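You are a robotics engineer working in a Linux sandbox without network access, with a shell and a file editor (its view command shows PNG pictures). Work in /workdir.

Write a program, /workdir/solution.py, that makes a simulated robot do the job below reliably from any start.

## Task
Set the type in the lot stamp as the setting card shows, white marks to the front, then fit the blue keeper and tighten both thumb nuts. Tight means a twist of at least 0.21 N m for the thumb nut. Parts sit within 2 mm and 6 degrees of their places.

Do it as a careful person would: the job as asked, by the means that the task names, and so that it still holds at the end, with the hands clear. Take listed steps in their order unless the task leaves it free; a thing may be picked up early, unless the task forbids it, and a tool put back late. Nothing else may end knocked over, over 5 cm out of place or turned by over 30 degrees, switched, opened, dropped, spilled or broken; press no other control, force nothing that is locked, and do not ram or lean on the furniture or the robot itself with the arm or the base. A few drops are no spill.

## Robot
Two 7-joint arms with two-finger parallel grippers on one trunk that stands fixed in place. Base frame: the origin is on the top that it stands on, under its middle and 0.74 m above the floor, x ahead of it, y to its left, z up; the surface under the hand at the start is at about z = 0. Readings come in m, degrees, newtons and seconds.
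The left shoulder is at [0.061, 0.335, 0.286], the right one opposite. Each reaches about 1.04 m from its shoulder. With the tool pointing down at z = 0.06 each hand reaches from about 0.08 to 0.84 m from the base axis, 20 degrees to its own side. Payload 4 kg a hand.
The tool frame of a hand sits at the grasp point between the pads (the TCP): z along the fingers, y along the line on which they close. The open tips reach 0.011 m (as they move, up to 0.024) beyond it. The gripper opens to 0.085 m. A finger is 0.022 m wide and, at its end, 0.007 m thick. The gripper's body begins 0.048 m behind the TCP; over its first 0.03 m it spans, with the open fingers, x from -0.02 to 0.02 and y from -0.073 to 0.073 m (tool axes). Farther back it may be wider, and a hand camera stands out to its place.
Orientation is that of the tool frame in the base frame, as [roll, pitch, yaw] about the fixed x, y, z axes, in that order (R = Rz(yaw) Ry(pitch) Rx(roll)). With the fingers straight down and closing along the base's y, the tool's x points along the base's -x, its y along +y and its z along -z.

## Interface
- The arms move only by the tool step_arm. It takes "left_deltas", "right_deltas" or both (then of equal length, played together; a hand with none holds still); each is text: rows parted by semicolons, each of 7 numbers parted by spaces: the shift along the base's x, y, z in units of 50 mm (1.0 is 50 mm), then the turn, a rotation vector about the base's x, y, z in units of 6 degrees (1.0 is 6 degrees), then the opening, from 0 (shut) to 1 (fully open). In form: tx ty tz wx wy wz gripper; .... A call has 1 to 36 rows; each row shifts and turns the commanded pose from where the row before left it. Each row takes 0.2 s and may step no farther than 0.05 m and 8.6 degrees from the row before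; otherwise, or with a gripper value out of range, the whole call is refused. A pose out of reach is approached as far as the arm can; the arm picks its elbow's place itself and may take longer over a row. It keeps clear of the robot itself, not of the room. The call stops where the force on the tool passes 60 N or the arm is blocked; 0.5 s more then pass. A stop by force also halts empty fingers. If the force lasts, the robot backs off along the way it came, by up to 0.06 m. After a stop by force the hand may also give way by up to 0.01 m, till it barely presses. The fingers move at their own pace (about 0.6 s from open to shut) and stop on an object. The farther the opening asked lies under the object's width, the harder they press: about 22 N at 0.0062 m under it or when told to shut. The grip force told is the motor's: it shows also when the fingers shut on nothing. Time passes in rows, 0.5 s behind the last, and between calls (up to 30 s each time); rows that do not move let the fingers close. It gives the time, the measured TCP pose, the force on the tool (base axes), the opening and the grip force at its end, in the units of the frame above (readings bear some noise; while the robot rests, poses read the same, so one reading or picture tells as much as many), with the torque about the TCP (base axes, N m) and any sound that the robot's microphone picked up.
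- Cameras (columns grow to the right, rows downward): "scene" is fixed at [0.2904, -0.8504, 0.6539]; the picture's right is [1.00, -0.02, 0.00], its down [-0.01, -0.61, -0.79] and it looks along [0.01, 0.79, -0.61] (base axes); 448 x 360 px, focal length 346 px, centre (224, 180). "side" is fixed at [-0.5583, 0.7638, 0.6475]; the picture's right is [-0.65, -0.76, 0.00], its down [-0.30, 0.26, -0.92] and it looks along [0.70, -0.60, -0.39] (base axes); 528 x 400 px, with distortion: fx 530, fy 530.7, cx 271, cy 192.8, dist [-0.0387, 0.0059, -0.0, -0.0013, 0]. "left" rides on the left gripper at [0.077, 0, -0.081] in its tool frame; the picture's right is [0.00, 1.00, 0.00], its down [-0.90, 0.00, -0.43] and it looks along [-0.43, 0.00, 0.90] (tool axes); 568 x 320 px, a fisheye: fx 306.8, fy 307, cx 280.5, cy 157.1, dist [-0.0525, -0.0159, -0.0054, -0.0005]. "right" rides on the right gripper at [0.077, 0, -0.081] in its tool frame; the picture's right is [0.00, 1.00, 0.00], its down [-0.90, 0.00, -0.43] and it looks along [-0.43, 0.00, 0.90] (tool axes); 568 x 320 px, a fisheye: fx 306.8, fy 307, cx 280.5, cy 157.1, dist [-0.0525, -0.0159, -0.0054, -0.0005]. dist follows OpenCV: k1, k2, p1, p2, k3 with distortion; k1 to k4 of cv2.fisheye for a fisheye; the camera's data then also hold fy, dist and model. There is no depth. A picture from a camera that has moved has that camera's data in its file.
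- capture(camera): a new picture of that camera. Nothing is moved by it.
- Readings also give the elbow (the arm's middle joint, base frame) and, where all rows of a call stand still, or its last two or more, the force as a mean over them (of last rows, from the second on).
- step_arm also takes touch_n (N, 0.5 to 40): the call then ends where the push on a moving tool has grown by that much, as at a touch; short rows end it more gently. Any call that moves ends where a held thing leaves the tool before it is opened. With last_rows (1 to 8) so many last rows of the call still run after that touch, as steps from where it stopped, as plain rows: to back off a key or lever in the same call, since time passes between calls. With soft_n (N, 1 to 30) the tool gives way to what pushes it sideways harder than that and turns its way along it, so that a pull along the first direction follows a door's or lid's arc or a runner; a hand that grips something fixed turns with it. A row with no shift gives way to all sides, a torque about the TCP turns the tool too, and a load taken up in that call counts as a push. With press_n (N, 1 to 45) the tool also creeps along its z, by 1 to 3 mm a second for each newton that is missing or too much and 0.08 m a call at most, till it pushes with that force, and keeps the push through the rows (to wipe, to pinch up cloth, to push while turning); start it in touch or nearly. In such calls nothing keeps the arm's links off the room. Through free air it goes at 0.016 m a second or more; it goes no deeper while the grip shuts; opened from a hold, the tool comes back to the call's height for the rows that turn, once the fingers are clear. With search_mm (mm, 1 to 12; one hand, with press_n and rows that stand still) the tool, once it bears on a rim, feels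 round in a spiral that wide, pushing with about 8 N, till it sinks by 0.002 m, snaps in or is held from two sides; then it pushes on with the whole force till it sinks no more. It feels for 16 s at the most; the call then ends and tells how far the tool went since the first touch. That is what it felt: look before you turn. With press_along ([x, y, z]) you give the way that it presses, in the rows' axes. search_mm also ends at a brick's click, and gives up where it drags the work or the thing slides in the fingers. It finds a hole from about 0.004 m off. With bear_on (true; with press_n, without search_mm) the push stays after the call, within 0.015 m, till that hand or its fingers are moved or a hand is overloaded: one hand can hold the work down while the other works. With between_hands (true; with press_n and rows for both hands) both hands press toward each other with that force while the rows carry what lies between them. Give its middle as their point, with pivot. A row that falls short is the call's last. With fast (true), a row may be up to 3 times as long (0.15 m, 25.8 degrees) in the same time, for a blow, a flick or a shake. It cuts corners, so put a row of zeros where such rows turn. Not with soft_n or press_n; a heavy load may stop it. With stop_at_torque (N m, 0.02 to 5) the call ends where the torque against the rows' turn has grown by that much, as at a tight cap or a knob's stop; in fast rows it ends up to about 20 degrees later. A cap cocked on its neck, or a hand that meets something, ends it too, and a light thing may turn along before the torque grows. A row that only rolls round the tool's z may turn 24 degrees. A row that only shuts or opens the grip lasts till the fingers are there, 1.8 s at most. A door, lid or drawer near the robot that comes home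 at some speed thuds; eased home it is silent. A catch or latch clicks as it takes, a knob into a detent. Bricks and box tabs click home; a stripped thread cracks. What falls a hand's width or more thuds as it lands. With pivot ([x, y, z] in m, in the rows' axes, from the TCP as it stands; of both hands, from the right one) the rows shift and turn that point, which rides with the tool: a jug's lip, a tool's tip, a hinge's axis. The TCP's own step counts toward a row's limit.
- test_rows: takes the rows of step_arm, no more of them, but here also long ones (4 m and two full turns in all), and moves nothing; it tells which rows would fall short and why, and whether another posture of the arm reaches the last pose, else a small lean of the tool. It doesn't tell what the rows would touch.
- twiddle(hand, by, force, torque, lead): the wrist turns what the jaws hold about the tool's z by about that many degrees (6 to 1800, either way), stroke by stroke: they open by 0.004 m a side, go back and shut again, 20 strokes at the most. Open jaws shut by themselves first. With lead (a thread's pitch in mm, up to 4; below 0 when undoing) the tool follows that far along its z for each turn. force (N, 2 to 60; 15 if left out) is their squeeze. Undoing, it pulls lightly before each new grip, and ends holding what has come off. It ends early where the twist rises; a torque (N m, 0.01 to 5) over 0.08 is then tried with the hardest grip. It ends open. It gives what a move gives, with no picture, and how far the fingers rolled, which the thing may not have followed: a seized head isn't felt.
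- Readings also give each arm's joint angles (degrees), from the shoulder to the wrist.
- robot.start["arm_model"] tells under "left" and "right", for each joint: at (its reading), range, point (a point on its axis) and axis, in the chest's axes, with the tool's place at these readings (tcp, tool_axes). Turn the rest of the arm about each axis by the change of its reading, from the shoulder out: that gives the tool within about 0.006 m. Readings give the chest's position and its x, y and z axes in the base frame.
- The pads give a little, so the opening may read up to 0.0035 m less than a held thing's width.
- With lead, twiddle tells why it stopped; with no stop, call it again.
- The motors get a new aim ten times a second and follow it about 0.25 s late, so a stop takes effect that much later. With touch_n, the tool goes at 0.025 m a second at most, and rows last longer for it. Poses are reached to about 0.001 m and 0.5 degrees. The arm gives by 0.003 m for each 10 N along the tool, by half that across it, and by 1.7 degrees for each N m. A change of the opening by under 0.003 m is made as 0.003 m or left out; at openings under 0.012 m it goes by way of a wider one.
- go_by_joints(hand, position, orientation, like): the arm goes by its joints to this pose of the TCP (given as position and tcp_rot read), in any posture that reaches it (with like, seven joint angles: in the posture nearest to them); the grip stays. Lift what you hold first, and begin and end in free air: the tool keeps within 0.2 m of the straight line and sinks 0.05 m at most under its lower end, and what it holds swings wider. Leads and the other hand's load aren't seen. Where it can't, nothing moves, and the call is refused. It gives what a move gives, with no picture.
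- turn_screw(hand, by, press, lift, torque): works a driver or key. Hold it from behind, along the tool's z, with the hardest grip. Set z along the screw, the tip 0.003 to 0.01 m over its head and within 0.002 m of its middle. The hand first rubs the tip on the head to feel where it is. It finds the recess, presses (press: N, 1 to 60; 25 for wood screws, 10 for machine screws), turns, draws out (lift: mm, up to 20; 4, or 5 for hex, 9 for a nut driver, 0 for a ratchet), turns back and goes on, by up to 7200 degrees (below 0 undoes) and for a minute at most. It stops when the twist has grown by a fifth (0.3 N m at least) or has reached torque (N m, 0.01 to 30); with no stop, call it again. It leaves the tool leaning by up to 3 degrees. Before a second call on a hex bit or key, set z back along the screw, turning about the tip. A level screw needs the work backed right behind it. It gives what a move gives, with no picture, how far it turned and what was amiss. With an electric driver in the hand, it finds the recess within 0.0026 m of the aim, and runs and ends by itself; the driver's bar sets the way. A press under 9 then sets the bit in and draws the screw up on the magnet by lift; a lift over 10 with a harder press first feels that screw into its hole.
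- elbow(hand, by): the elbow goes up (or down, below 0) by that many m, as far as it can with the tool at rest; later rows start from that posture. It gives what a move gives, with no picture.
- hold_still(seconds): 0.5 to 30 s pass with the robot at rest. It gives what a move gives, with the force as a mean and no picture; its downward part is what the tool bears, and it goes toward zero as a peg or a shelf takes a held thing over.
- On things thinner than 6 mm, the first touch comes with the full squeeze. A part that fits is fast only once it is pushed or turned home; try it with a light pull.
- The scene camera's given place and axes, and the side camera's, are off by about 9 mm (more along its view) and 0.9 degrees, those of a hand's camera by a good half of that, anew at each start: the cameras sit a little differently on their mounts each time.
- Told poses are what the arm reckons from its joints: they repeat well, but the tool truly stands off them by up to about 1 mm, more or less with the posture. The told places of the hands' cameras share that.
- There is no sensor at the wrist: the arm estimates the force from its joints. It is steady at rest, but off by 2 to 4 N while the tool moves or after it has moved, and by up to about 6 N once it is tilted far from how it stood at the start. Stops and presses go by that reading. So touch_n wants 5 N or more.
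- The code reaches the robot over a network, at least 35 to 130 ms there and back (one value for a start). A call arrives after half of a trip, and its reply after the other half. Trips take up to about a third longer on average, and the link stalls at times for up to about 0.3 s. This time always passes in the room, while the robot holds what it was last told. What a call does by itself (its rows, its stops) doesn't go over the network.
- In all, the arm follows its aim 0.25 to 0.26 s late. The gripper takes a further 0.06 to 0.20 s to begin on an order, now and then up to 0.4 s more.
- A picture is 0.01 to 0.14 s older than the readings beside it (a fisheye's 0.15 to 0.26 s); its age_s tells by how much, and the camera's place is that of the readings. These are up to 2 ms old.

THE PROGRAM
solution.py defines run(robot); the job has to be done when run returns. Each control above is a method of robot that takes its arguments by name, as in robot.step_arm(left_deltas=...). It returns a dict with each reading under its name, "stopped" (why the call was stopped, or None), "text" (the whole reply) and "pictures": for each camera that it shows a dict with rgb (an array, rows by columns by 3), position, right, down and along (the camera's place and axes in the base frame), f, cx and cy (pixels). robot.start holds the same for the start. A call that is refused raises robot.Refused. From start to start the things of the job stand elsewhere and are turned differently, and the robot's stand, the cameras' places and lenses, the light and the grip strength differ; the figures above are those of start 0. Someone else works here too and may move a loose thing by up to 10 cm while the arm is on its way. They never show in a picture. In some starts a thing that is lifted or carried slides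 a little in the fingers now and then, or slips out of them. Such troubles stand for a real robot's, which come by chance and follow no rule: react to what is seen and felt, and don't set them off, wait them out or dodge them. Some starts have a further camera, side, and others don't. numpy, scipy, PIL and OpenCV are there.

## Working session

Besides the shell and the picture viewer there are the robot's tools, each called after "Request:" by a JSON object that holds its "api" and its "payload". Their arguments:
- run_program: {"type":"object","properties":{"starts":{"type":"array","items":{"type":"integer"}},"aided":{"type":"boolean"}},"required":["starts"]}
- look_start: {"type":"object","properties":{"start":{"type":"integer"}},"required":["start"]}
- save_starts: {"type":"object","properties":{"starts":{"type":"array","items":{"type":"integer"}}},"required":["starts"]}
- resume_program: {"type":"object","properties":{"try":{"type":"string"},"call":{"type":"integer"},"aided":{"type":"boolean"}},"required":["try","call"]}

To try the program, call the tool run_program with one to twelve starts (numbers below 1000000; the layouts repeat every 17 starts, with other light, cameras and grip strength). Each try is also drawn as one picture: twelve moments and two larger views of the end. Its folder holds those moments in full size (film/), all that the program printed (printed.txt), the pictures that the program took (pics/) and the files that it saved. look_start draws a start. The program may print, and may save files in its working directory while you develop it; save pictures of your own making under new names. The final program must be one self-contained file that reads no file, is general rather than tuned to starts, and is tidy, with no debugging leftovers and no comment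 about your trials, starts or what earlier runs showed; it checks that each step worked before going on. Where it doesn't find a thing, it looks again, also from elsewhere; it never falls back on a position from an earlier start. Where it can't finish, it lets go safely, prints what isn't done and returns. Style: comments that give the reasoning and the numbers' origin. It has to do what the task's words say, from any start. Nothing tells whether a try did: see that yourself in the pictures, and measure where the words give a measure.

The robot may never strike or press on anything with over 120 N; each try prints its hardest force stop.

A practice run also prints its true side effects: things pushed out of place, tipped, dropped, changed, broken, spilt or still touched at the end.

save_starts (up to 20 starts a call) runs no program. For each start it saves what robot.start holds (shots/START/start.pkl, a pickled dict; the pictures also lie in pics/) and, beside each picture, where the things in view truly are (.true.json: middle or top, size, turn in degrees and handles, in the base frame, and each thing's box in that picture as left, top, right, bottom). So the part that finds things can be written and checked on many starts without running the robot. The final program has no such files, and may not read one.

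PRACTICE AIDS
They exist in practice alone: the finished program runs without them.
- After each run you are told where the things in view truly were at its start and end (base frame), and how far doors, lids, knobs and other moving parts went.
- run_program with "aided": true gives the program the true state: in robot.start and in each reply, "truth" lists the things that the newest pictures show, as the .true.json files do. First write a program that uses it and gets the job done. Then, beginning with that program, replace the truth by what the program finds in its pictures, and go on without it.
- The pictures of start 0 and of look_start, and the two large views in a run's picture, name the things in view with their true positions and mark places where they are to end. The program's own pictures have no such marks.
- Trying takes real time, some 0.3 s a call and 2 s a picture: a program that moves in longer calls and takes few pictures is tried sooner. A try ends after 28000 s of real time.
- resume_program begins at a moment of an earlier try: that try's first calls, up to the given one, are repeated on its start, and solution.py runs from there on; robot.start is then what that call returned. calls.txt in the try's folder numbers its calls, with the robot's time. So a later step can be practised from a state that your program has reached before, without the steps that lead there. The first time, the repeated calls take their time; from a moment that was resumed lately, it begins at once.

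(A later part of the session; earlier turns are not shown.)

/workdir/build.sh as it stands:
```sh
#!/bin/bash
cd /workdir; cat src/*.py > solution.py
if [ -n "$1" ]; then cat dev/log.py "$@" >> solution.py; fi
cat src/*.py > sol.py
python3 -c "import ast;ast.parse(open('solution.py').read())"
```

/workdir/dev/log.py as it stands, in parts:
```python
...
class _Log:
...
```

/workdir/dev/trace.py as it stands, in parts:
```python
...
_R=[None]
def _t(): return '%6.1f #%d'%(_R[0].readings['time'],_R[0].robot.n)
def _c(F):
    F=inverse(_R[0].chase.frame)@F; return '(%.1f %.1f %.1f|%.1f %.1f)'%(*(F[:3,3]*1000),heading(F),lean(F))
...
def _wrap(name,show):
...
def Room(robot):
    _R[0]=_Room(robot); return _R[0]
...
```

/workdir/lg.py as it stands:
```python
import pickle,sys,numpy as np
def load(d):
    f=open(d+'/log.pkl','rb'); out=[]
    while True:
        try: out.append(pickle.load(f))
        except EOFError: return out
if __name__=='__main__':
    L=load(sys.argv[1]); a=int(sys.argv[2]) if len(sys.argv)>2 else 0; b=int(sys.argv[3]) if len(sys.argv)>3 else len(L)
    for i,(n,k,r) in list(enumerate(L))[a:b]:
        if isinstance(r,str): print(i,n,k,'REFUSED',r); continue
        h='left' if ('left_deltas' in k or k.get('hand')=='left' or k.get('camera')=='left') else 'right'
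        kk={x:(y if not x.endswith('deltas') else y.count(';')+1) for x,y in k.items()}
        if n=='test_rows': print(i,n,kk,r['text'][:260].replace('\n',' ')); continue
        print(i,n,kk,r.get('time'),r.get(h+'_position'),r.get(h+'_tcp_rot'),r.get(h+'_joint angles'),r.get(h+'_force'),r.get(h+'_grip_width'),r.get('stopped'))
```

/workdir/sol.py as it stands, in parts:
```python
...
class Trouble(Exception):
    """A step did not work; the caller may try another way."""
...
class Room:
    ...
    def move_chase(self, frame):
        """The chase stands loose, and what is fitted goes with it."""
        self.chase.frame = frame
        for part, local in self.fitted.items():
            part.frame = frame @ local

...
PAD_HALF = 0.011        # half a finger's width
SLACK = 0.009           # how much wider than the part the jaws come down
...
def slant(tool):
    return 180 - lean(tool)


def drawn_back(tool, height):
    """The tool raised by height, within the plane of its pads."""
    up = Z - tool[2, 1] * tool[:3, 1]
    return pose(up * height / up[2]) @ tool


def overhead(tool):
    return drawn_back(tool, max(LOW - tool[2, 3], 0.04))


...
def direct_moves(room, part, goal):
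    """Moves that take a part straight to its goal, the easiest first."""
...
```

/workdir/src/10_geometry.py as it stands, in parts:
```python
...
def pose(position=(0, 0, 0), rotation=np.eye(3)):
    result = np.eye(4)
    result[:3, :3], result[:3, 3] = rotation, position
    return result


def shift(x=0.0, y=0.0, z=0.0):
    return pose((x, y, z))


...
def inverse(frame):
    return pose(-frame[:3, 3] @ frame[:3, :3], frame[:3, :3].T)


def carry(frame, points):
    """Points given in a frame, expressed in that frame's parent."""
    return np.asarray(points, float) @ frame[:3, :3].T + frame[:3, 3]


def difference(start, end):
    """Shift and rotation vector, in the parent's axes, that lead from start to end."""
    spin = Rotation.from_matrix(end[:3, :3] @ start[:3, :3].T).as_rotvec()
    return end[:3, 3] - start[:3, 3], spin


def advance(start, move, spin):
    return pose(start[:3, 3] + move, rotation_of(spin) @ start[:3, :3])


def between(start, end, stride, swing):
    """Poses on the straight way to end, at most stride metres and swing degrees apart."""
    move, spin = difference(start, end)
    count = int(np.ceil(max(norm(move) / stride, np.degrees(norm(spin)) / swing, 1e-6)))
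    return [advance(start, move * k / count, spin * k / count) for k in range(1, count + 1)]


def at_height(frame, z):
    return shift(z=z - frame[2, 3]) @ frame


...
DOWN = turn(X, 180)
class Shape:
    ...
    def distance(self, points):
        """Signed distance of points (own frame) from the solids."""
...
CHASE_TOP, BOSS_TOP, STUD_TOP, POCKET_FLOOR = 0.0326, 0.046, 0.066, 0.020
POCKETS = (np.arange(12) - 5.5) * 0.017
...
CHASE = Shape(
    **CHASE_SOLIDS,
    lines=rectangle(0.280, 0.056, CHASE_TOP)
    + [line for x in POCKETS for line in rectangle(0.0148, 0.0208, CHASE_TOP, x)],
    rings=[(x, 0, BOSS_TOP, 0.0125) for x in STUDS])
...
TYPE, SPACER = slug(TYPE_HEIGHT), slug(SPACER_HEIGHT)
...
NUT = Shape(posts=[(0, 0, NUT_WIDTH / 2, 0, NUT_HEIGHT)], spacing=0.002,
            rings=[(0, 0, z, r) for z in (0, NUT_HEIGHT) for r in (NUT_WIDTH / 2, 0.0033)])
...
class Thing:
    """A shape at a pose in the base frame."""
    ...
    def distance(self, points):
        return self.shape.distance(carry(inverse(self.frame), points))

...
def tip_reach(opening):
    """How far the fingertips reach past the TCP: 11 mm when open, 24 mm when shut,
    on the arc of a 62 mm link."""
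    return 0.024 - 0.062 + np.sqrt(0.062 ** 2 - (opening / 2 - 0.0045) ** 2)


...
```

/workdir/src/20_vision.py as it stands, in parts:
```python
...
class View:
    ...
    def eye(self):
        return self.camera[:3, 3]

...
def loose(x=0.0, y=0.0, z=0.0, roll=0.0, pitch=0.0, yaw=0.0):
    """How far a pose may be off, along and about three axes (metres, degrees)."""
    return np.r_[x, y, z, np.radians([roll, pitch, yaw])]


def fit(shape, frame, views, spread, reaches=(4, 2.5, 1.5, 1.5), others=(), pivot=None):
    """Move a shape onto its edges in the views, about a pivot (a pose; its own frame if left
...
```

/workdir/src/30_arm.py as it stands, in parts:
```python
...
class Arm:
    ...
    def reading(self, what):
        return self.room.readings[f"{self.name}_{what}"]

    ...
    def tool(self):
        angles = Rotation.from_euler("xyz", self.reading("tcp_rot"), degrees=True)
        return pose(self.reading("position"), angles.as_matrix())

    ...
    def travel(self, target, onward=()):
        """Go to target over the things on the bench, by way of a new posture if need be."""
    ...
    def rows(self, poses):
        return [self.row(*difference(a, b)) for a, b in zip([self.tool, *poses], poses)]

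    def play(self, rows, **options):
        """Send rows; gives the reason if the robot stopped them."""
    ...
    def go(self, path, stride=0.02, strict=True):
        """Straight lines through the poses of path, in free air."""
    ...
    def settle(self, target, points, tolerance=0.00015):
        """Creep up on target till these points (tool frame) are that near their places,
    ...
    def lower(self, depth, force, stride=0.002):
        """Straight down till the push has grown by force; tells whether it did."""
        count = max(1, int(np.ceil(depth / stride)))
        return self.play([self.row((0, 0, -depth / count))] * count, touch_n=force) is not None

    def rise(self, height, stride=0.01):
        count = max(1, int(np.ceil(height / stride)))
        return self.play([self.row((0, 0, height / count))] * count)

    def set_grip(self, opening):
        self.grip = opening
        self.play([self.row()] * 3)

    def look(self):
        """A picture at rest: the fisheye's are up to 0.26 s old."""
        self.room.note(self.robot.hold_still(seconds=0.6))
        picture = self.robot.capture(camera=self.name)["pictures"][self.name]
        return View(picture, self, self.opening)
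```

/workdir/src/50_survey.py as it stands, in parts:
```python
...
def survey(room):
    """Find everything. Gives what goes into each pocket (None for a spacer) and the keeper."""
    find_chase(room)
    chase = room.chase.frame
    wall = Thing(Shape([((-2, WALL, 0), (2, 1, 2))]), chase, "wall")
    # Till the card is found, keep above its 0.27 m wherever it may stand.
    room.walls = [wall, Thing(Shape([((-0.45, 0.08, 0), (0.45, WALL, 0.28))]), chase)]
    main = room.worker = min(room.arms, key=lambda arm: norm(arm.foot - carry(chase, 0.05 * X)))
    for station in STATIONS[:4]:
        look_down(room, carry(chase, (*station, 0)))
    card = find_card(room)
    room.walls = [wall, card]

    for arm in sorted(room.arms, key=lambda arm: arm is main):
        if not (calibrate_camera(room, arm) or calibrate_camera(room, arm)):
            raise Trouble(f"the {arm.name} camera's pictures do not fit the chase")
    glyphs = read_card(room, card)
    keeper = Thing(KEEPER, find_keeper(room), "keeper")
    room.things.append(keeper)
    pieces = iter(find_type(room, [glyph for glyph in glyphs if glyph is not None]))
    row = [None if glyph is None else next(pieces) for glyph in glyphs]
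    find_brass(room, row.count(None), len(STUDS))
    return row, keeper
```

```bash
cd /workdir && python3 lg.py runs/011_start10 0 60 | cut -c1-330; ls runs/011_start10 runs/011_start10/film; cat runs/011_start10/printed.txt | head -50
```

```text
0 start {} 0.0 [0.3697, 0.0702, 0.3254] [180.0, 0.0, -180.0] [52.1, 27.2, -0.1, 67.4, 0.0, 85.4, 127.8] [0.0, 0.0, 0.0] 0.0853 None
1 step_arm {'left_deltas': 3} 1.2 [0.4892, 0.5713, 0.36] [179.9, 0.1, 180.0] [-13.3, 25.9, 28.3, 65.4, -12.0, 91.3, -141.1] [-1.9, -1.2, -0.2] 0.0853 None
2 step_arm {'right_deltas': 1} 2.0 [0.3697, 0.0702, 0.3597] [179.9, 0.1, -180.0] [51.9, 27.0, -0.5, 61.4, 0.2, 91.4, 127.7] [1.1, 0.4, -0.9] 0.0853 None
3 step_arm {'left_deltas': 1} 2.8 [0.4892, 0.5714, 0.3595] [180.0, 0.1, 180.0] [-13.4, 26.0, 28.3, 65.4, -12.0, 91.4, -141.1] [-1.8, -1.2, 0.3] 0.0853 None
4 hold_still {'seconds': 0.6} 4.0 [0.3696, 0.0701, 0.3599] [179.9, 0.0, -180.0] [51.9, 27.1, -0.4, 61.3, 0.2, 91.5, 127.7] [0.0, 0.5, 0.4] 0.0853 None
5 capture {'camera': 'left'} None None None None None None None
6 step_arm {'right_deltas': 1} 5.3 [0.3696, 0.0701, 0.3599] [179.9, 0.0, -180.0] [51.9, 27.1, -0.4, 61.3, 0.2, 91.5, 127.7] [0.0, 0.4, 0.5] 0.0853 None
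7 hold_still {'seconds': 0.6} 6.5 [0.3696, 0.0701, 0.3599] [179.9, 0.0, -180.0] [51.9, 27.1, -0.4, 61.3, 0.2, 91.6, 127.7] [0.1, 0.4, 0.4] 0.0853 None
8 capture {'camera': 'right'} None None None None None None None
9 test_rows {'right_deltas': 11} every row is in reach
10 step_arm {'right_deltas': 7} 11.7 [0.3018, -0.1898, 0.3603] [-180.0, 0.1, 157.9] [35.5, -4.7, 5.0, 101.2, 0.5, 83.4, 127.4] [1.4, -0.9, 0.5] 0.0853 None
11 test_rows {'left_deltas': 17} every row is in reach
12 step_arm {'left_deltas': 13} 15.0 [0.4388, 0.0795, 0.3394] [179.8, -5.0, 135.0] [39.8, 23.2, 9.2, 71.4, -2.2, 90.4, -166.1] [-2.0, 0.8, -1.2] 0.0853 None
13 hold_still {'seconds': 0.6} 16.2 [0.3018, -0.1899, 0.3603] [-179.9, 0.1, 158.0] [35.5, -4.6, 5.0, 101.1, 0.6, 83.5, 127.4] [1.3, -0.4, 0.0] 0.0853 None
14 capture {'camera': 'left'} None None None None None None None
15 test_rows {'right_deltas': 21} every row is in reach
16 step_arm {'right_deltas': 34} 24.7 [-0.1399, -0.6759, 0.3605] [-179.8, -0.1, 7.7] [5.7, -31.9, 91.6, 84.7, 31.8, 93.8, 96.2] [0.3, 0.8, -0.6] 0.0853 None
17 test_rows {'left_deltas': 11} every row is in reach
18 step_arm {'left_deltas': 7} 26.9 [0.5373, 0.3358, 0.3372] [-179.7, -20.3, 135.0] [14.6, 35.6, 16.6, 55.2, 4.6, 105.0, -134.2] [0.1, 1.2, -0.6] 0.0853 None
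19 hold_still {'seconds': 0.6} 28.1 [-0.1398, -0.676, 0.3605] [-179.9, -0.1, 7.7] [5.6, -31.9, 91.6, 84.8, 31.8, 93.7, 96.2] [0.2, 0.5, -0.9] 0.0853 None
20 capture {'camera': 'left'} None None None None None None None
21 test_rows {'left_deltas': 11} every row is in reach
22 step_arm {'left_deltas': 7} 30.5 [0.2759, 0.2431, 0.3377] [179.6, -19.7, 135.1] [36.7, 3.4, 8.2, 100.8, 5.3, 94.7, -164.0] [-0.1, -0.6, -0.5] 0.0853 None
23 hold_still {'seconds': 0.6} 31.6 [-0.1398, -0.6759, 0.3605] [-179.9, -0.1, 7.7] [5.6, -31.9, 91.5, 84.8, 31.8, 93.7, 96.2] [0.1, 0.5, -0.9] 0.0853 None
24 capture {'camera': 'left'} None None None None None None None
25 test_rows {'left_deltas': 9} every row is in reach
26 step_arm {'left_deltas': 10} 34.8 [0.4425, 0.1561, 0.3595] [-179.9, -0.1, 135.0] [31.7, 14.7, 10.2, 79.8, -2.7, 86.0, -156.7] [-0.5, -0.7, -0.3] 0.0853 None
27 go_by_joints {'hand': 'left', 'position': [0.4420688878474873, 0.15563954689929008, 0.36], 'like': [30.215696091937012, 14.53164433867108, 7.975287726366517, 79.82985201892593, -2.001419520802967, 85.75958161727927, 169.27042204869176], 'orientation': [180.0, 0.0, 135.0]} 52.2 [0.4418, 0.1556, 0.3599] [180.0, -0.1, 135.2] [-1
28 test_rows {'left_deltas': 14} every row is in reach
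29 step_arm {'left_deltas': 10} 55.0 [0.1487, -0.0541, 0.3383] [-180.0, -19.8, 134.8] [38.3, 36.7, -62.7, 71.3, 16.5, 102.3, 127.9] [0.3, 0.1, -1.4] 0.0853 None
30 hold_still {'seconds': 0.6} 56.2 [-0.1398, -0.676, 0.3605] [-179.9, -0.1, 7.7] [5.6, -31.9, 91.5, 84.8, 31.9, 93.7, 96.1] [0.3, 0.9, -1.3] 0.0853 None
31 capture {'camera': 'left'} None None None None None None None
32 test_rows {'left_deltas': 22} every row is in reach
33 step_arm {'left_deltas': 36} 65.2 [0.3437, 0.6117, 0.36] [-179.9, 0.1, -103.4] [-66.9, 13.9, -28.8, 82.6, 6.6, 85.1, 141.6] [-0.3, -0.6, -0.5] 0.0853 None
34 test_rows {'right_deltas': 25} right hand would fall short: row 11, 12, 13, 14, 15, 16, 17, 18, 19, 20, 21, 22, 23 (row 11: the arm would meet the robot's body; short by 0.01 m and 2.0 degrees; another posture of the arm reaches the last pose)
35 test_rows {'right_deltas': 25} right hand would fall short: row 11, 12, 13, 14, 15, 16, 17, 18, 19, 20, 21, 22, 23 (row 11: the arm would meet the robot's body; short by 0.015 m and 3.0 degrees; another posture of the arm reaches the last pose)
36 test_rows {'right_deltas': 25} right hand would fall short: row 11, 12, 13, 14, 15, 16, 17, 18, 19, 20, 21, 22, 23 (row 11: the arm would meet the robot's body; short by 0.01 m and 2.0 degrees; another posture of the arm reaches the last pose)
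37 test_rows {'right_deltas': 25} right hand would fall short: row 11, 12, 13, 14, 15, 16, 17, 18, 19, 20, 21, 22, 23 (row 11: the arm would meet the robot's body; short by 0.015 m and 3.0 degrees; another posture of the arm reaches the last pose)
38 test_rows {'right_deltas': 25} right hand would fall short: row 11, 12, 13, 14, 15, 16, 17, 18, 19, 20, 21, 22, 23 (row 11: the arm would meet the robot's body; short by 0.01 m and 2.0 degrees; another posture of the arm reaches the last pose)
39 step_arm {'right_deltas': 1} 69.8 [-0.1398, -0.676, 0.3605] [-179.9, -0.1, 7.7] [5.6, -31.9, 91.5, 84.8, 31.9, 93.8, 96.1] [0.2, 0.9, -1.3] 0.0853 None
40 go_by_joints {'hand': 'right', 'position': [0.2271853022622264, 0.05520682304884439, 0.36], 'like': [65.41304415039583, 14.70683340460924, -1.2639940534279521, 79.56950824512342, 0.32008596231430075, 85.72534579265313, -21.64672679440315], 'orientation': [180.0, 0.0, 44.99999999999997]} 72.3 [0.0391, -0.6253, 0.3746] [-172.2,
41 step_arm {'right_deltas': 1} 74.8 [0.0381, -0.6256, 0.3604] [-172.0, -7.8, 11.9] [14.8, -28.1, 82.5, 93.8, 18.6, 96.5, 78.7] [0.0, 0.0, 0.3] 0.0853 None
42 go_by_joints {'hand': 'right', 'position': [0.2271853022622264, 0.05520682304884439, 0.36], 'like': [66.07229914918695, 14.678780576767126, -0.3676602301625772, 79.59485706822119, 0.0917625810700204, 85.72488978981835, -21.422064071627556], 'orientation': [180.0, 0.0, 44.99999999999997]} 76.4 [0.0545, -0.6191, 0.3686] [-174.2
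43 step_arm {'right_deltas': 1} 79.0 [0.0548, -0.6184, 0.3605] [-173.9, -9.5, 10.8] [11.7, -29.1, 76.9, 96.3, 17.5, 94.2, 74.6] [1.2, 1.0, -0.5] 0.0853 None
44 go_by_joints {'hand': 'right', 'position': [0.2271853022622264, 0.05520682304884439, 0.36], 'like': [65.48165278343009, 14.703674785414897, -1.1706771312416082, 79.57231034482814, 0.296257895149287, 85.7252083717889, -21.62329783477049], 'orientation': [180.0, 0.0, 44.99999999999997]} 80.5 [0.0777, -0.6102, 0.3663] [-176.1, -
45 step_arm {'right_deltas': 1} 83.0 [0.0768, -0.6102, 0.3601] [-175.9, -13.4, 8.9] [8.5, -30.9, 71.7, 99.1, 15.2, 90.6, 70.2] [0.9, 1.1, 0.3] 0.0853 None
46 go_by_joints {'hand': 'right', 'position': [0.2271853022622264, 0.05520682304884439, 0.36], 'like': [65.89237311372298, 14.686213348676548, -0.6122073627549245, 79.58793797908743, 0.15398933214229418, 85.72489567294802, -21.483315326759524], 'orientation': [180.0, 0.0, 44.99999999999997]} 84.4 [0.0873, -0.6036, 0.3642] [-177.
47 step_arm {'right_deltas': 1} 86.8 [0.0862, -0.6034, 0.361] [-177.3, -12.6, 7.3] [5.8, -30.4, 67.2, 101.2, 15.1, 88.8, 66.6] [-5.2, 2.2, 2.2] 0.0853 None
48 step_arm {'right_deltas': 1} 87.6 [0.0875, -0.6034, 0.3592] [-177.1, -13.3, 6.4] [5.6, -30.6, 67.6, 101.5, 14.7, 88.2, 66.1] [-3.7, 1.0, -0.8] 0.0853 None
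49 go_by_joints {'hand': 'right', 'position': [0.2271853022622264, 0.05520682304884439, 0.36], 'like': [65.35567309385618, 14.712499220057268, -1.3520067001808618, 79.5633248540758, 0.3426155809395436, 85.7263675077418, 68.32386897598943], 'orientation': [180.0, 0.0, 135.0]} 89.3 [0.1082, -0.5675, 0.3857] [-177.9, -6.9, 21.8] [6
50 step_arm {'right_deltas': 2} 91.8 [0.1082, -0.5669, 0.3603] [-177.7, -6.2, 22.4] [6.8, -28.3, 57.9, 104.8, 17.0, 91.2, 70.6] [-2.6, 5.3, 2.4] 0.0848 None
51 go_by_joints {'hand': 'right', 'position': [0.2271853022622264, 0.05520682304884439, 0.36], 'like': [63.008350286037285, 14.835327657178226, -4.551598780391057, 79.47385732592033, 1.1658950159032193, 85.7345632594599, 67.51735072901944], 'orientation': [180.0, 0.0, 135.0]} 93.7 [0.17, -0.5003, 0.3946] [-177.4, 4.9, 42.6] [17.
52 step_arm {'right_deltas': 2} 96.1 [0.1689, -0.5002, 0.3595] [-176.0, 5.0, 43.0] [17.6, -22.9, 42.6, 109.1, 18.1, 94.0, 65.2] [-2.7, 3.8, 4.1] 0.0848 None
53 step_arm {'right_deltas': 1} 96.9 [0.1696, -0.5002, 0.3584] [-176.9, 5.0, 42.5] [17.1, -23.4, 41.6, 109.6, 18.4, 93.3, 64.1] [-4.6, 2.4, 0.6] 0.0845 None
54 go_by_joints {'hand': 'right', 'position': [0.2271853022622264, 0.05520682304884439, 0.36], 'like': [65.59417759873406, 14.701915171050368, -1.027585176542447, 79.57243086168437, 0.25981816279494974, 85.72615808518806, 68.40526606299943], 'orientation': [180.0, 0.0, 135.0]} 99.8 [0.2265, 0.0557, 0.3595] [-179.9, 0.2, 135.3] [
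55 test_rows {'right_deltas': 10} every row is in reach
56 step_arm {'right_deltas': 6} 102.5 [0.3665, 0.1519, 0.2348] [-180.0, -0.3, 134.7] [57.7, 38.8, 1.0, 63.9, -0.9, 77.2, 77.9] [1.1, 1.7, -0.4] 0.0853 None
57 hold_still {'seconds': 0.6} 103.7 [0.3666, 0.1518, 0.2345] [-180.0, -0.3, 134.7] [57.7, 38.9, 1.0, 63.9, -0.9, 77.2, 77.9] [1.3, 1.7, -0.2] 0.0853 None
58 capture {'camera': 'right'} None None None None None None None
59 test_rows {'right_deltas': 9} every row is in reach
runs/011_start10:
calls.txt
film
film.png
log.pkl
pics
printed.txt
solution.py

runs/011_start10/film:
00_0s.png
01_25s.png
02_52s.png
03_79s.png
04_92s.png
05_109s.png
06_128s.png
07_158s.png
08_175s.png
09_214s.png
10_238s.png
11_280s.png
   6.5 #8 find_chase (array([0.384, 0.136]), -135)
  16.2 #14 look_down [0.   0.12 0.  ]
  28.1 #20 look_down [-0.25 -0.08  0.  ]
  31.6 #24 look_down [ 0.  -0.2  0. ]
  31.6 #24 change_posture left [36.7, 3.5, 8.2, 100.7, 5.3, 94.8, -164.0]
  56.2 #31 look_down [ 0.3  -0.08  0.  ]
  65.2 #33 change_posture right [5.6, -31.9, 91.5, 84.8, 31.9, 93.8, 96.1]
  72.3 #40 change_posture right [14.4, -27.5, 81.8, 91.6, 17.8, 98.6, 79.2]
  76.4 #42 change_posture right [11.3, -29.1, 76.4, 94.9, 17.0, 95.3, 74.9]
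  80.5 #44 change_posture right [8.0, -30.9, 71.1, 98.3, 14.7, 91.3, 70.1]
  84.4 #46 change_posture right [5.3, -30.4, 67.1, 100.7, 14.5, 89.0, 66.1]
  89.3 #49 change_posture right [6.2, -28.0, 56.5, 100.4, 15.9, 95.2, 70.5]
  93.7 #51 change_posture right [17.1, -23.6, 39.5, 103.3, 18.1, 99.6, 64.2]
 108.8 #62 calibrate right n=2 sup 0.97 [ 2.5  1.5 -3.7]
 150.6 #78 calibrate left n=7 sup 0.96 [ 0.6  3.2 -7. ]
 158.9 #82 find_keeper (-92.5 -259.7 -0.1|143.6 0.0)
 212.4 #117 scores [0.84 0.91 0.83 0.91 0.9  0.86 0.9  0.88 0.94 0.9 ] margins [0.06 0.21 0.12 0.13 0.27 0.22 0.22 0.29 0.28 0.08]
 232.0 #126 recognise SPACER n=2 0.78 (350.4 -66.9 -0.1|178.6 0.0)
 243.1 #134 recognise SPACER n=2 0.82 (342.8 -16.8 9.9|-5.4 90.0)
 255.1 #139 recognise SPACER n=3 0.84 (343.0 -16.8 9.9|-5.5 90.0)
 269.1 #147 recognise NUT n=2 0.83 (234.3 -136.5 -0.1|136.4 0.0)
 280.1 #155 recognise NUT n=2 0.79 (168.2 -77.6 -0.1|132.2 0.0)
 280.1 #155 survey 1KRG_3452_7P
```

View /workdir/runs/011_start10/film.png

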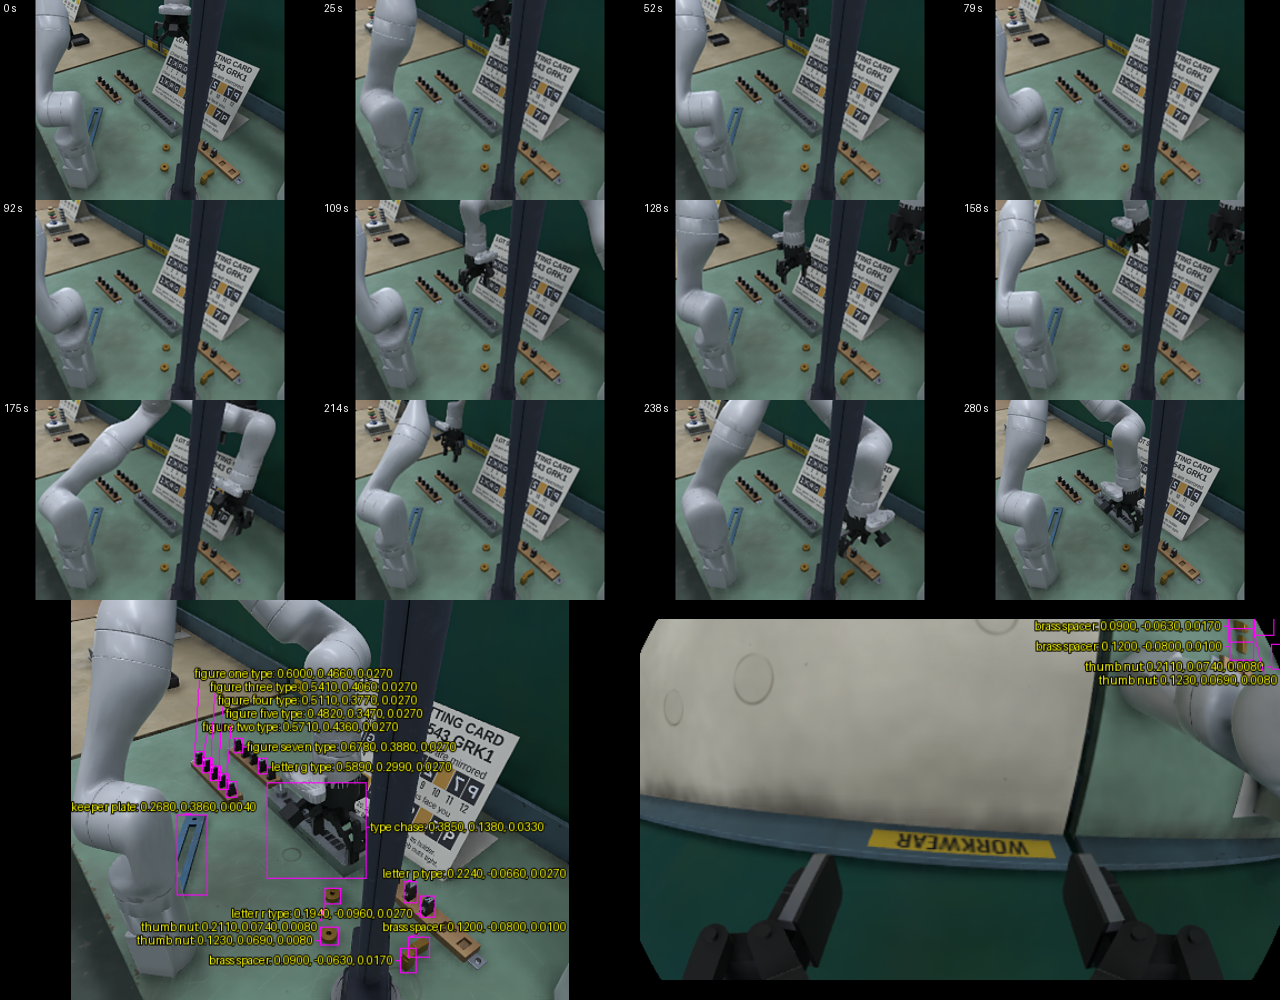

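```bash
cd /workdir && python3 - <<'E'
import lg,numpy as np
from sol import *
L=lg.load('runs/011_start10')
for i in (27,40,42,49,51,54):
    print(i,L[i][2]['text'][:700].replace('\n',' | '))
    print()
E
```

```text
27 time: 52.2 | left_position: [0.4418, 0.1556, 0.3599] | left_tcp_rot: [180.0, -0.1, 135.2] | left_force: [-1.1, -1.0, -0.7] | left_moment: [0.31, -0.12, -0.09] | left_grip_width: 0.0853 | left_gripper_force: 0.0 | left_joint angles: [-17.9, 29.0, -71.4, 78.1, 27.4, 91.8, 174.6] | left_elbow: [0.2463, 0.3999, 0.657] | right_position: [-0.1398, -0.6759, 0.3605] | right_tcp_rot: [-179.9, -0.1, 7.7] | right_force: [0.1, 0.6, -1.1] | right_moment: [-0.07, 0.03, -0.05] | right_grip_width: 0.0853 | right_gripper_force: 0.1 | right_joint angles: [5.6, -31.9, 91.5, 84.8, 31.9, 93.7, 96.1] | right_elbow: [-0.1549, -0.3631, 0.6458] | chest position: [-0.0001, 0.0, 0.2858] | chest axes: [[1.0, 0.0, 0.0], [0.0, 1.0, 0.0], [0.0, 0.0, 1.0]]

40 time: 72.3 | left_position: [0.3433, 0.6121, 0.3598] | left_tcp_rot: [-179.9, 0.0, -103.3] | left_force: [0.1, -0.8, -1.5] | left_moment: [0.14, 0.2, 0.02] | left_grip_width: 0.0853 | left_gripper_force: 0.0 | left_joint angles: [-66.9, 13.9, -28.7, 82.6, 6.6, 85.1, 141.7] | left_elbow: [0.0931, 0.4231, 0.695] | right_position: [0.0391, -0.6253, 0.3746] | right_tcp_rot: [-172.2, -8.0, 12.0] | right_force: [0.6, 0.3, -1.4] | right_moment: [0.01, 0.14, -0.05] | right_grip_width: 0.0853 | right_gripper_force: 0.1 | right_joint angles: [14.4, -27.5, 81.8, 91.6, 17.8, 98.6, 79.2] | right_elbow: [-0.12, -0.387, 0.662] | chest position: [-0.0001, 0.0, 0.2858] | chest axes: [[1.0, 0.0001, 0.0], [-0.0001, 1.0, 0.0], [0.0, 0.0, 1.0]] | st

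42 time: 76.4 | left_position: [0.3434, 0.6119, 0.3599] | left_tcp_rot: [-179.9, 0.0, -103.3] | left_force: [0.3, -0.4, -1.0] | left_moment: [0.08, 0.2, 0.0] | left_grip_width: 0.0853 | left_gripper_force: 0.1 | left_joint angles: [-66.9, 13.9, -28.7, 82.6, 6.6, 85.1, 141.7] | left_elbow: [0.0931, 0.4231, 0.695] | right_position: [0.0545, -0.6191, 0.3686] | right_tcp_rot: [-174.2, -10.0, 10.7] | right_force: [-1.1, 0.2, -1.8] | right_moment: [-0.05, 0.06, -0.14] | right_grip_width: 0.0853 | right_gripper_force: 0.0 | right_joint angles: [11.3, -29.1, 76.4, 94.9, 17.0, 95.3, 74.9] | right_elbow: [-0.133, -0.3788, 0.656] | chest position: [-0.0001, 0.0, 0.2858] | chest axes: [[1.0, 0.0001, 0.0], [-0.0001, 1.0, 0.0], [0.0, 0.0, 1.0]

49 time: 89.3 | left_position: [0.3427, 0.6125, 0.3596] | left_tcp_rot: [-179.9, 0.0, -103.3] | left_force: [0.4, -0.9, 0.4] | left_moment: [0.13, 0.19, 0.11] | left_grip_width: 0.0853 | left_gripper_force: 0.0 | left_joint angles: [-67.0, 13.9, -28.7, 82.6, 6.6, 85.1, 141.8] | left_elbow: [0.0931, 0.4231, 0.695] | right_position: [0.1082, -0.5675, 0.3857] | right_tcp_rot: [-177.9, -6.9, 21.8] | right_force: [-3.1, 2.1, -1.3] | right_moment: [-0.33, -0.26, -0.07] | right_grip_width: 0.0853 | right_gripper_force: 0.0 | right_joint angles: [6.2, -28.0, 56.5, 100.4, 15.9, 95.2, 70.5] | right_elbow: [-0.131, -0.3588, 0.66] | chest position: [-0.0, 0.0, 0.2858] | chest axes: [[1.0, 0.0001, 0.0001], [-0.0001, 1.0, -0.0001], [-0.0001, 0

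51 time: 93.7 | left_position: [0.3421, 0.6132, 0.3595] | left_tcp_rot: [-179.9, 0.0, -103.3] | left_force: [0.7, -1.2, 0.6] | left_moment: [0.26, 0.18, 0.05] | left_grip_width: 0.0853 | left_gripper_force: 0.2 | left_joint angles: [-67.1, 13.9, -28.7, 82.6, 6.6, 85.0, 142.0] | left_elbow: [0.0931, 0.4231, 0.695] | right_position: [0.17, -0.5003, 0.3946] | right_tcp_rot: [-177.4, 4.9, 42.6] | right_force: [-4.4, 4.8, 4.5] | right_moment: [-0.12, -0.48, 0.08] | right_grip_width: 0.0848 | right_gripper_force: 0.0 | right_joint angles: [17.1, -23.6, 39.5, 103.3, 18.1, 99.6, 64.2] | right_elbow: [-0.0951, -0.3852, 0.6729] | chest position: [0.0001, 0.0001, 0.2858] | chest axes: [[1.0, 0.0005, 0.0], [-0.0005, 1.0, -0.0001], [0.0, 0.00

54 time: 99.8 | left_position: [0.3422, 0.6131, 0.3597] | left_tcp_rot: [-179.9, 0.0, -103.4] | left_force: [0.5, -0.8, -0.1] | left_moment: [0.24, 0.12, 0.04] | left_grip_width: 0.0853 | left_gripper_force: 0.1 | left_joint angles: [-67.1, 13.9, -28.6, 82.6, 6.6, 85.1, 142.0] | left_elbow: [0.0931, 0.4231, 0.695] | right_position: [0.2265, 0.0557, 0.3595] | right_tcp_rot: [-179.9, 0.2, 135.3] | right_force: [1.1, -1.4, -0.3] | right_moment: [0.34, 0.31, -0.06] | right_grip_width: 0.0853 | right_gripper_force: 0.0 | right_joint angles: [65.3, 14.8, -1.6, 79.5, 0.5, 85.8, 68.3] | right_elbow: [0.1101, -0.2349, 0.693] | chest position: [-0.0001, 0.0, 0.2858] | chest axes: [[1.0, 0.0, 0.0], [0.0, 1.0, 0.0], [0.0, 0.0, 1.0]] | stops so
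```

```bash
cd /workdir
cat > src/70_job.py <<'E'


# --------------------------------------------------------------------------
# Taking and setting parts
# --------------------------------------------------------------------------

TOUCH = 6.0     # N; the force reading drifts by up to 4 N on the move


def nearby(room, point, but=None):
    return [thing for thing in room.obstacles if thing is not but and thing.distance(point) < 0.15]


def confirm(room, part, view, reaches):
    """Fit a resting part anew, in a view from close by."""
    frame, support = fit(part.shape, part.frame, [view], loose(0.003, 0.003, 0.0003, yaw=4),
                         reaches, nearby(room, part.middle, part), pose(part.middle))
    if support < 0.45:
        raise Trouble(f"the {part.name} is not in its place")
    part.frame = frame
    return support


def take(move):
    arm, part, (hold, width) = move.arm, move.part, move.grasp
    room, pads = arm.room, [(x, 0, tip_reach(width)) for x in (-PAD_HALF, PAD_HALF)]
    arm.grip = width + SLACK
    arm.travel(overhead(move.pick), [move.pick])
    confirm(room, part, arm.look(), (6, 4, 2.5, 1.5))
    pick = part.frame @ hold
    top = carry(part.frame, part.shape.corners)[:, 2].max()
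    height = top - carry(pick, pads)[:, 2].min() + 0.006
    arm.go([drawn_back(pick, height)])
    if arm.feel_to(pick, TOUCH):
        raise Trouble(f"the fingers met something at the {part.name}")
    arm.settle(pick, pads, 0.0003)
    confirm(room, part, arm.look(), (3, 2, 1.5))
    held = inverse(arm.tool) @ part.frame
    arm.set_grip(0.0)
    if not -0.004 < arm.opening - width < 0.0015:
        raise Trouble(f"the fingers did not close on the {part.name}")
    # The jaws centre the part and square it to themselves; the rest stays as it was.
    nominal = inverse(hold)
    offset, spin = difference(nominal, held)
    arm.load = Thing(part.shape, advance(nominal, offset * (1, 0, 1), spin * (0, 1, 0)), part.name)
    room.things.remove(part)
    arm.go([drawn_back(arm.tool, 0.015)], stride=0.004)
    arm.go([overhead(pick)], stride=0.015)


def sight(arm, seat, height=None):
    """Measure the chase and the held part in one picture, which takes out the arm's own error."""
    room, view = arm.room, arm.look()
    held = Thing(arm.load.shape, view.tool @ arm.load.frame)
    chase, support = fit(CHASE, room.chase.frame, [view], loose(0.002, 0.002, 0.001, 0.3, 0.3, 1),
                         (3, 2, 1.5), [held, *room.fitted],
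                         room.chase.frame @ shift(seat[0, 3], 0, CHASE_TOP))
    if support < 0.5:
        raise Trouble("the chase is not in its place")
    room.move_chase(chase)
    pivot = view.tool @ shift(z=tip_reach(arm.opening) - 0.005)
    frame, held_support = fit(held.shape, held.frame, [view],
                              loose(0.001, 0.0005, 0.0001, 0.2, 0.5, 0.5), (3, 2, 1.5),
                              [room.chase, *room.fitted], pivot)
    arm.load.frame = inverse(view.tool) @ frame
    return support, held_support


def insert(move, seat, entry):
    """Bring the held part down into its seat (chase's frame); it meets the rim at entry."""
    arm, part, room = move.arm, move.part, move.arm.room

    def target(level):
        return room.chase.frame @ at_height(seat, level) @ inverse(arm.load.frame)

    arm.travel(overhead(move.place), [move.place])
    sight(arm, seat)
    for attempt in range(4):
        arm.go([target(entry + 0.002)], stride=0.01)
        sight(arm, seat)
        foot = carry(arm.load.frame, part.shape.corners * (1, 1, 0))
        arm.settle(target(entry + 0.0015), foot)
        touched = arm.lower(0.005, TOUCH, 0.001) or arm.lower(entry - seat[2, 3] + 0.001, TOUCH)
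        level = (inverse(room.chase.frame) @ arm.tool @ arm.load.frame)[2, 3]
        sight(arm, seat)
        if level < seat[2, 3] + 0.002:
            return
    raise Trouble(f"the {part.name} does not go into its place")


def release(arm, part):
    room = arm.room
    part.frame = arm.tool @ arm.load.frame
    arm.set_grip(arm.opening + SLACK + 0.002)
    arm.load = None
    room.things.append(part)
    arm.go([drawn_back(arm.tool, 0.03)], stride=0.008)
E
python3 - <<'E'
import re
p='/workdir/src/30_arm.py'; s=open(p).read()
s=s.replace('''    def rise(self, height, stride=0.01):''','''    def feel_to(self, target, force, stride=0.003):
        """Straight to target, unless the push grows by force; tells whether it did."""
        return self.play(self.rows(between(self.tool, target, stride, 2)), touch_n=force) is not None

    def rise(self, height, stride=0.01):''')
open(p,'w').write(s)
p='/workdir/src/50_survey.py'; s=open(p).read()
s=s.replace('''    for arm in sorted(room.arms, key=lambda arm: arm is main):
        if not''','''    for arm in [main]:
        if not''')
open(p,'w').write(s)
E
cat > dev/job0.py <<'E'
_wrap('confirm',lambda r,room,p,*a:'%.2f %s'%(r,_c(p.frame)))
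def _six(F): return '(%.2f %.2f %.2f|%.2f %.2f %.2f)'%(*(F[:3,3]*1000),*np.degrees(difference(np.eye(4),F)[1]))
_wrap('sight',lambda r,arm,seat,*a:'%.2f %.2f part-seat %s load %s F %s'%(*r,_six(inverse(_R[0].chase.frame@seat)@arm.tool@arm.load.frame),_six(DOWN@arm.load.frame),arm.reading('force')))
def run(robot):
    room=Room(_Log(robot)); row,keeper=survey(room)
    main=room.worker; spacers=[t for t in room.things if t.shape is SPACER]; nuts=[t for t in room.things if t.shape is NUT]
    jobs=[(p or spacers.pop(),shift(x,0,POCKET_FLOOR),CHASE_TOP) for p,x in zip(row,POCKETS)]+[(keeper,shift(z=BOSS_TOP),STUD_TOP)]
    for i,(part,seat,entry) in enumerate(jobs):
        move=next(m for m in direct_moves(room,part,room.chase.frame@seat) if m.arm is main)
        seat=inverse(room.chase.frame)@move.goal
        print('==',i+1,round(slant(move.pick)))
        take(move); print(_t(),'width',main.opening)
        insert(move,seat,entry); release(main,part); room.fitted[part]=seat; room.move_chase(room.chase.frame)
    main.go([overhead(main.tool)]); main.look()
E
./build.sh dev/trace.py dev/job0.py; python3 lay.py | cut -c1-200
```

```text
[[-175.0, 175.0], [-126.0, 126.0], [-175.0, 175.0], [2.0, 145.0], [-175.0, 175.0], [-117.0, 117.0], [-175.0, 175.0]] [[-175.0, 175.0], [-126.0, 126.0], [-175.0, 175.0], [2.0, 145.0], [-175.0, 175.0], 
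0 C [ 0.38 -0.03] -90 L (-0.37,-0.31) R (0.30,-0.31) | spa(0.46,-0.01)89 spa(-0.03,-0.11)94 kee(0.11,-0.18)172 nut(0.21,-0.09) nut(0.29,-0.09)
1 C [0.32 0.02] -90 L (-0.32,-0.26) R (0.35,-0.26) | spa(0.49,-0.05)162 spa(0.29,-0.16)34 kee(-0.05,-0.18)162 car(0.12,0.23)179 nut(0.13,-0.14) nut(0.33,-0.09)
2 C [ 0.38 -0.03] -90 L (-0.37,-0.31) R (0.30,-0.31) | spa(0.43,-0.03)173 spa(0.31,0.11)173 kee(-0.04,-0.21)174 car(-0.12,0.19)175 nut(0.12,-0.10) nut(0.21,-0.05)
3 C [ 0.38 -0.03] -90 L (-0.37,-0.31) R (0.30,-0.31) | spa(0.12,-0.09)163 spa(0.13,-0.15)0 kee(-0.03,-0.19)23 car(-0.00,0.18)179 nut(0.24,-0.02) nut(0.35,-0.04)
4 C [0.32 0.02] -90 L (-0.32,-0.26) R (0.35,-0.26) | spa(0.22,-0.12)165 spa(0.34,-0.12)171 kee(0.11,-0.20)10 car(0.01,0.20)178 nut(0.16,-0.06) nut(0.28,-0.06)
5 C [ 0.38 -0.13] -90 L (-0.47,-0.31) R (0.21,-0.31) | spa(0.32,-0.00)60 spa(0.18,-0.16)122 kee(-0.04,-0.11)13 car(-0.10,0.19)6 nut(0.17,-0.06) nut(0.31,-0.05)
6 C [ 0.38 -0.08] -90 L (-0.42,-0.31) R (0.26,-0.31) | spa(0.00,0.11)40 spa(0.24,-0.02)12 kee(-0.01,-0.13)23 nut(0.17,-0.15) nut(0.27,-0.16)
7 C [ 0.38 -0.03] -90 L (-0.37,-0.31) R (0.30,-0.31) | spa(0.26,-0.16)129 spa(0.14,-0.12)62 kee(-0.03,-0.17)11 nut(0.22,-0.10) nut(0.26,-0.03)
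8 C [ 0.38 -0.03] -90 L (-0.37,-0.31) R (0.30,-0.31) | spa(0.41,0.16)0 spa(0.18,-0.01)2 kee(0.03,-0.14)172 nut(0.23,-0.06) nut(0.25,-0.13)
9 C [0.38 0.02] -90 L (-0.32,-0.31) R (0.35,-0.31) | spa(0.01,0.07)23 spa(0.17,-0.09)35 kee(-0.02,-0.17)20 car(0.11,0.24)176 nut(0.21,-0.14) nut(0.29,-0.11)
10 C [0.39 0.14] -135 L (0.09,-0.37) R (0.56,0.10) | spa(0.35,-0.07)4 spa(0.34,-0.03)175 kee(-0.09,-0.26)144 car(0.05,0.20)4 nut(0.17,-0.08) nut(0.23,-0.14)
11 C [ 0.38 -0.13] -90 L (-0.47,-0.31) R (0.21,-0.31) | spa(0.12,-0.11)102 spa(0.18,0.08)62 kee(0.06,-0.12)12 car(-0.03,0.21)178 nut(0.11,-0.20) nut(0.30,-0.17)
12 C [ 0.32 -0.13] -90 L (-0.47,-0.26) R (0.21,-0.26) | spa(0.23,0.12)60 spa(0.42,-0.04)15 kee(-0.02,-0.16)19 car(-0.01,0.24)177 nut(0.16,-0.18) nut(0.33,-0.11)
13 C [ 0.38 -0.13] -90 L (-0.47,-0.31) R (0.21,-0.31) | spa(0.32,0.19)8 spa(0.23,0.12)110 kee(0.02,-0.21)44 nut(0.16,-0.09) nut(0.35,-0.05)
14 C [ 0.38 -0.03] -90 L (-0.37,-0.31) R (0.30,-0.31) | spa(0.41,-0.14)55 spa(0.04,-0.09)82 kee(-0.09,-0.19)9 nut(0.15,-0.08) nut(0.23,-0.22)
15 C [ 0.38 -0.03] -90 L (-0.37,-0.31) R (0.30,-0.31) | spa(0.23,-0.16)143 spa(0.50,-0.01)75 kee(-0.02,-0.17)7 car(-0.06,0.21)170 nut(0.20,-0.07) nut(0.32,-0.06)
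16 C [ 0.38 -0.13] -90 L (-0.47,-0.31) R (0.21,-0.31) | spa(0.26,-0.16)147 spa(0.09,0.06)65 kee(-0.20,-0.25)12 car(0.07,0.22)2 nut(0.14,-0.07) nut(0.34,-0.08)
```

Request:
{"api": "run_program", "payload": {"starts": [3]}}

```text
start 3: the program crashed; ended at 261 s after 191 calls; force stops 0; side effects: ls type is still touched; picture: runs/012_start3/film.png
truly, at the start (base frame, m): letter p type middle [0.405, -0.288, 0.027], turned -90.0 degrees; figure seven type middle [0.405, 0.354, 0.027], turned -90.0 degrees; brass spacer middle [0.286, -0.148, 0.017], turned -107.0 degrees; figure two type middle [0.295, 0.312, 0.027], turned -90.0 degrees; figure five type middle [0.295, 0.186, 0.027], turned -90.0 degrees; figure four type middle [0.295, 0.228, 0.027], turned -90.0 degrees; figure three type middle [0.295, 0.27, 0.027], turned -90.0 degrees; brass spacer middle [0.226, -0.161, 0.017], turned 90.0 degrees; letter g type middle [0.405, 0.228, 0.027], turned -90.0 degrees; letter r type middle [0.405, -0.33, 0.027], turned -90.0 degrees; letter k type middle [0.405, -0.246, 0.027], turned -90.0 degrees; figure one type middle [0.295, 0.354, 0.027], turned -90.0 degrees; keeper plate middle [0.184, 0.002, 0.004], turned -67.0 degrees; thumb nut middle [0.351, -0.272, 0.008], turned -85.0 degrees; thumb nut middle [0.337, -0.379, 0.008], turned -39.0 degrees; setting card middle [0.556, -0.028, 0.133], turned -91.0 degrees
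truly, at the end (base frame, m): letter p type middle [0.405, -0.288, 0.027], turned -90.0 degrees; figure seven type middle [0.405, 0.354, 0.027], turned -90.0 degrees; brass spacer middle [0.286, -0.148, 0.017], turned -107.0 degrees; figure two type middle [0.295, 0.312, 0.027], turned -90.0 degrees; figure five type middle [0.295, 0.186, 0.027], turned -90.0 degrees; figure four type middle [0.295, 0.228, 0.027], turned -90.0 degrees; figure three type middle [0.295, 0.27, 0.027], turned -90.0 degrees; brass spacer middle [0.226, -0.161, 0.017], turned 90.0 degrees; letter g type middle [0.405, 0.228, 0.027], turned -90.0 degrees; letter r type middle [0.405, -0.33, 0.027], turned -90.0 degrees; letter k type middle [0.405, -0.246, 0.027], turned -90.0 degrees; figure one type middle [0.375, 0.065, 0.04], turned -90.0 degrees; keeper plate middle [0.184, 0.002, 0.004], turned -67.0 degrees; thumb nut middle [0.351, -0.272, 0.008], turned -85.0 degrees; thumb nut middle [0.337, -0.379, 0.008], turned -39.0 degrees; type chase middle [0.375, -0.03, 0.033], turned -90.0 degrees
ibrate right n=7 sup 0.94 [-3.5  4.5 -5. ]
  56.5 #45 find_keeper (-31.8 -190.6 0.0|-157.0 0.0)
  79.7 #71 scores [0.88 0.91 0.83 0.89 0.85 0.89 0.9  0.88 0.92 0.9 ] margins [0.04 0.18 0.09 0.15 0.14 0.18 0.25 0.21 0.16 0.07]
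  94.5 #79 recognise NUT n=2 0.80 (348.8 -37.6 0.0|84.8 0.0)
 105.3 #87 recognise NUT n=2 0.80 (242.3 -23.6 1.0|4.1 2.8)
 117.3 #92 recognise NUT n=3 0.75 (242.4 -23.9 0.0|81.3 0.0)
 137.7 #101 recognise SPACER n=2 0.93 (130.6 -148.4 0.0|-178.5 0.0)
 160.4 #111 recognise SPACER n=2 0.82 (117.7 -88.3 0.0|163.8 0.0)
 160.4 #111 survey 1KRG_3452_7P
== 1 8
 174.5 #118 confirm 0.83 (-384.3 -80.0 8.0|-0.3 0.0)
 185.0 #126 confirm 0.91 (-384.1 -80.0 7.9|0.1 0.0)
 190.4 #129 width 0.0148
 195.6 #133 sight 0.96 0.03 part-seat (-0.02 -0.54 65.25|0.01 -0.12 -0.16) load (-0.59 0.05 -40.30|0.00 -8.09 0.00) F [0.5, -0.7, -4.8]
 198.6 #136 sight 0.89 0.57 part-seat (1.67 0.20 15.79|0.02 -0.36 0.37) load (1.21 -0.06 -40.31|0.00 -8.27 0.01) F [0.1, -0.1, 1.1]
 213.7 #148 sight 0.93 0.49 part-seat (-0.25 0.78 15.22|0.19 0.58 0.08) load (1.97 -0.14 -40.32|-0.00 -8.21 0.01) F [0.3, -2.0, -1.3]
 215.8 #151 sight 0.91 0.49 part-seat (0.17 0.75 14.83|0.07 -0.28 -0.02) load (2.46 -0.13 -40.31|-0.00 -8.49 0.01) F [2.9, -1.1, 0.2]
 227.8 #161 sight 0.93 0.67 part-seat (0.98 0.18 14.76|-0.02 -0.25 0.02) load (3.12 0.10 -40.30|0.02 -8.82 0.05) F [4.3, -0.9, -1.6]
 229.8 #164 sight 0.92 0.63 part-seat (1.29 0.21 14.77|-0.01 -0.48 -0.05) load (3.36 0.24 -40.29|0.03 -9.02 0.09) F [4.0, -2.5, -1.1]
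 244.5 #176 sight 0.90 0.61 part-seat (1.60 0.41 14.45|-0.13 -0.14 0.07) load (3.94 0.29 -40.28|0.03 -9.12 0.08) F [1.5, -1.9, -2.7]
 246.5 #179 sight 0.89 0.59 part-seat (1.50 0.53 14.48|-0.14 -0.28 -0.06) load (3.93 0.31 -40.29|0.03 -9.09 0.07) F [1.5, -4.5, -2.0]
 261.4 #191 sight 0.90 0.65 part-seat (1.30 0.70 14.47|-0.08 0.33 0.12) load (4.16 0.24 -40.28|0.02 -9.16 0.08) F [1.0, -3.1, -3.3]
Traceback (most recent call last):
  File "solution.py", line 1672, in run
    insert(move,seat,entry); release(main,part); room.fitted[part]=seat; room.move_chase(room.chase.frame)
    ~~~~~~^^^^^^^^^^^^^^^^^
  File "solution.py", line 1596, in insert
    raise Trouble(f"the {part.name} does not go into its place")
<run_path>.Trouble: the  does not go into its place
```

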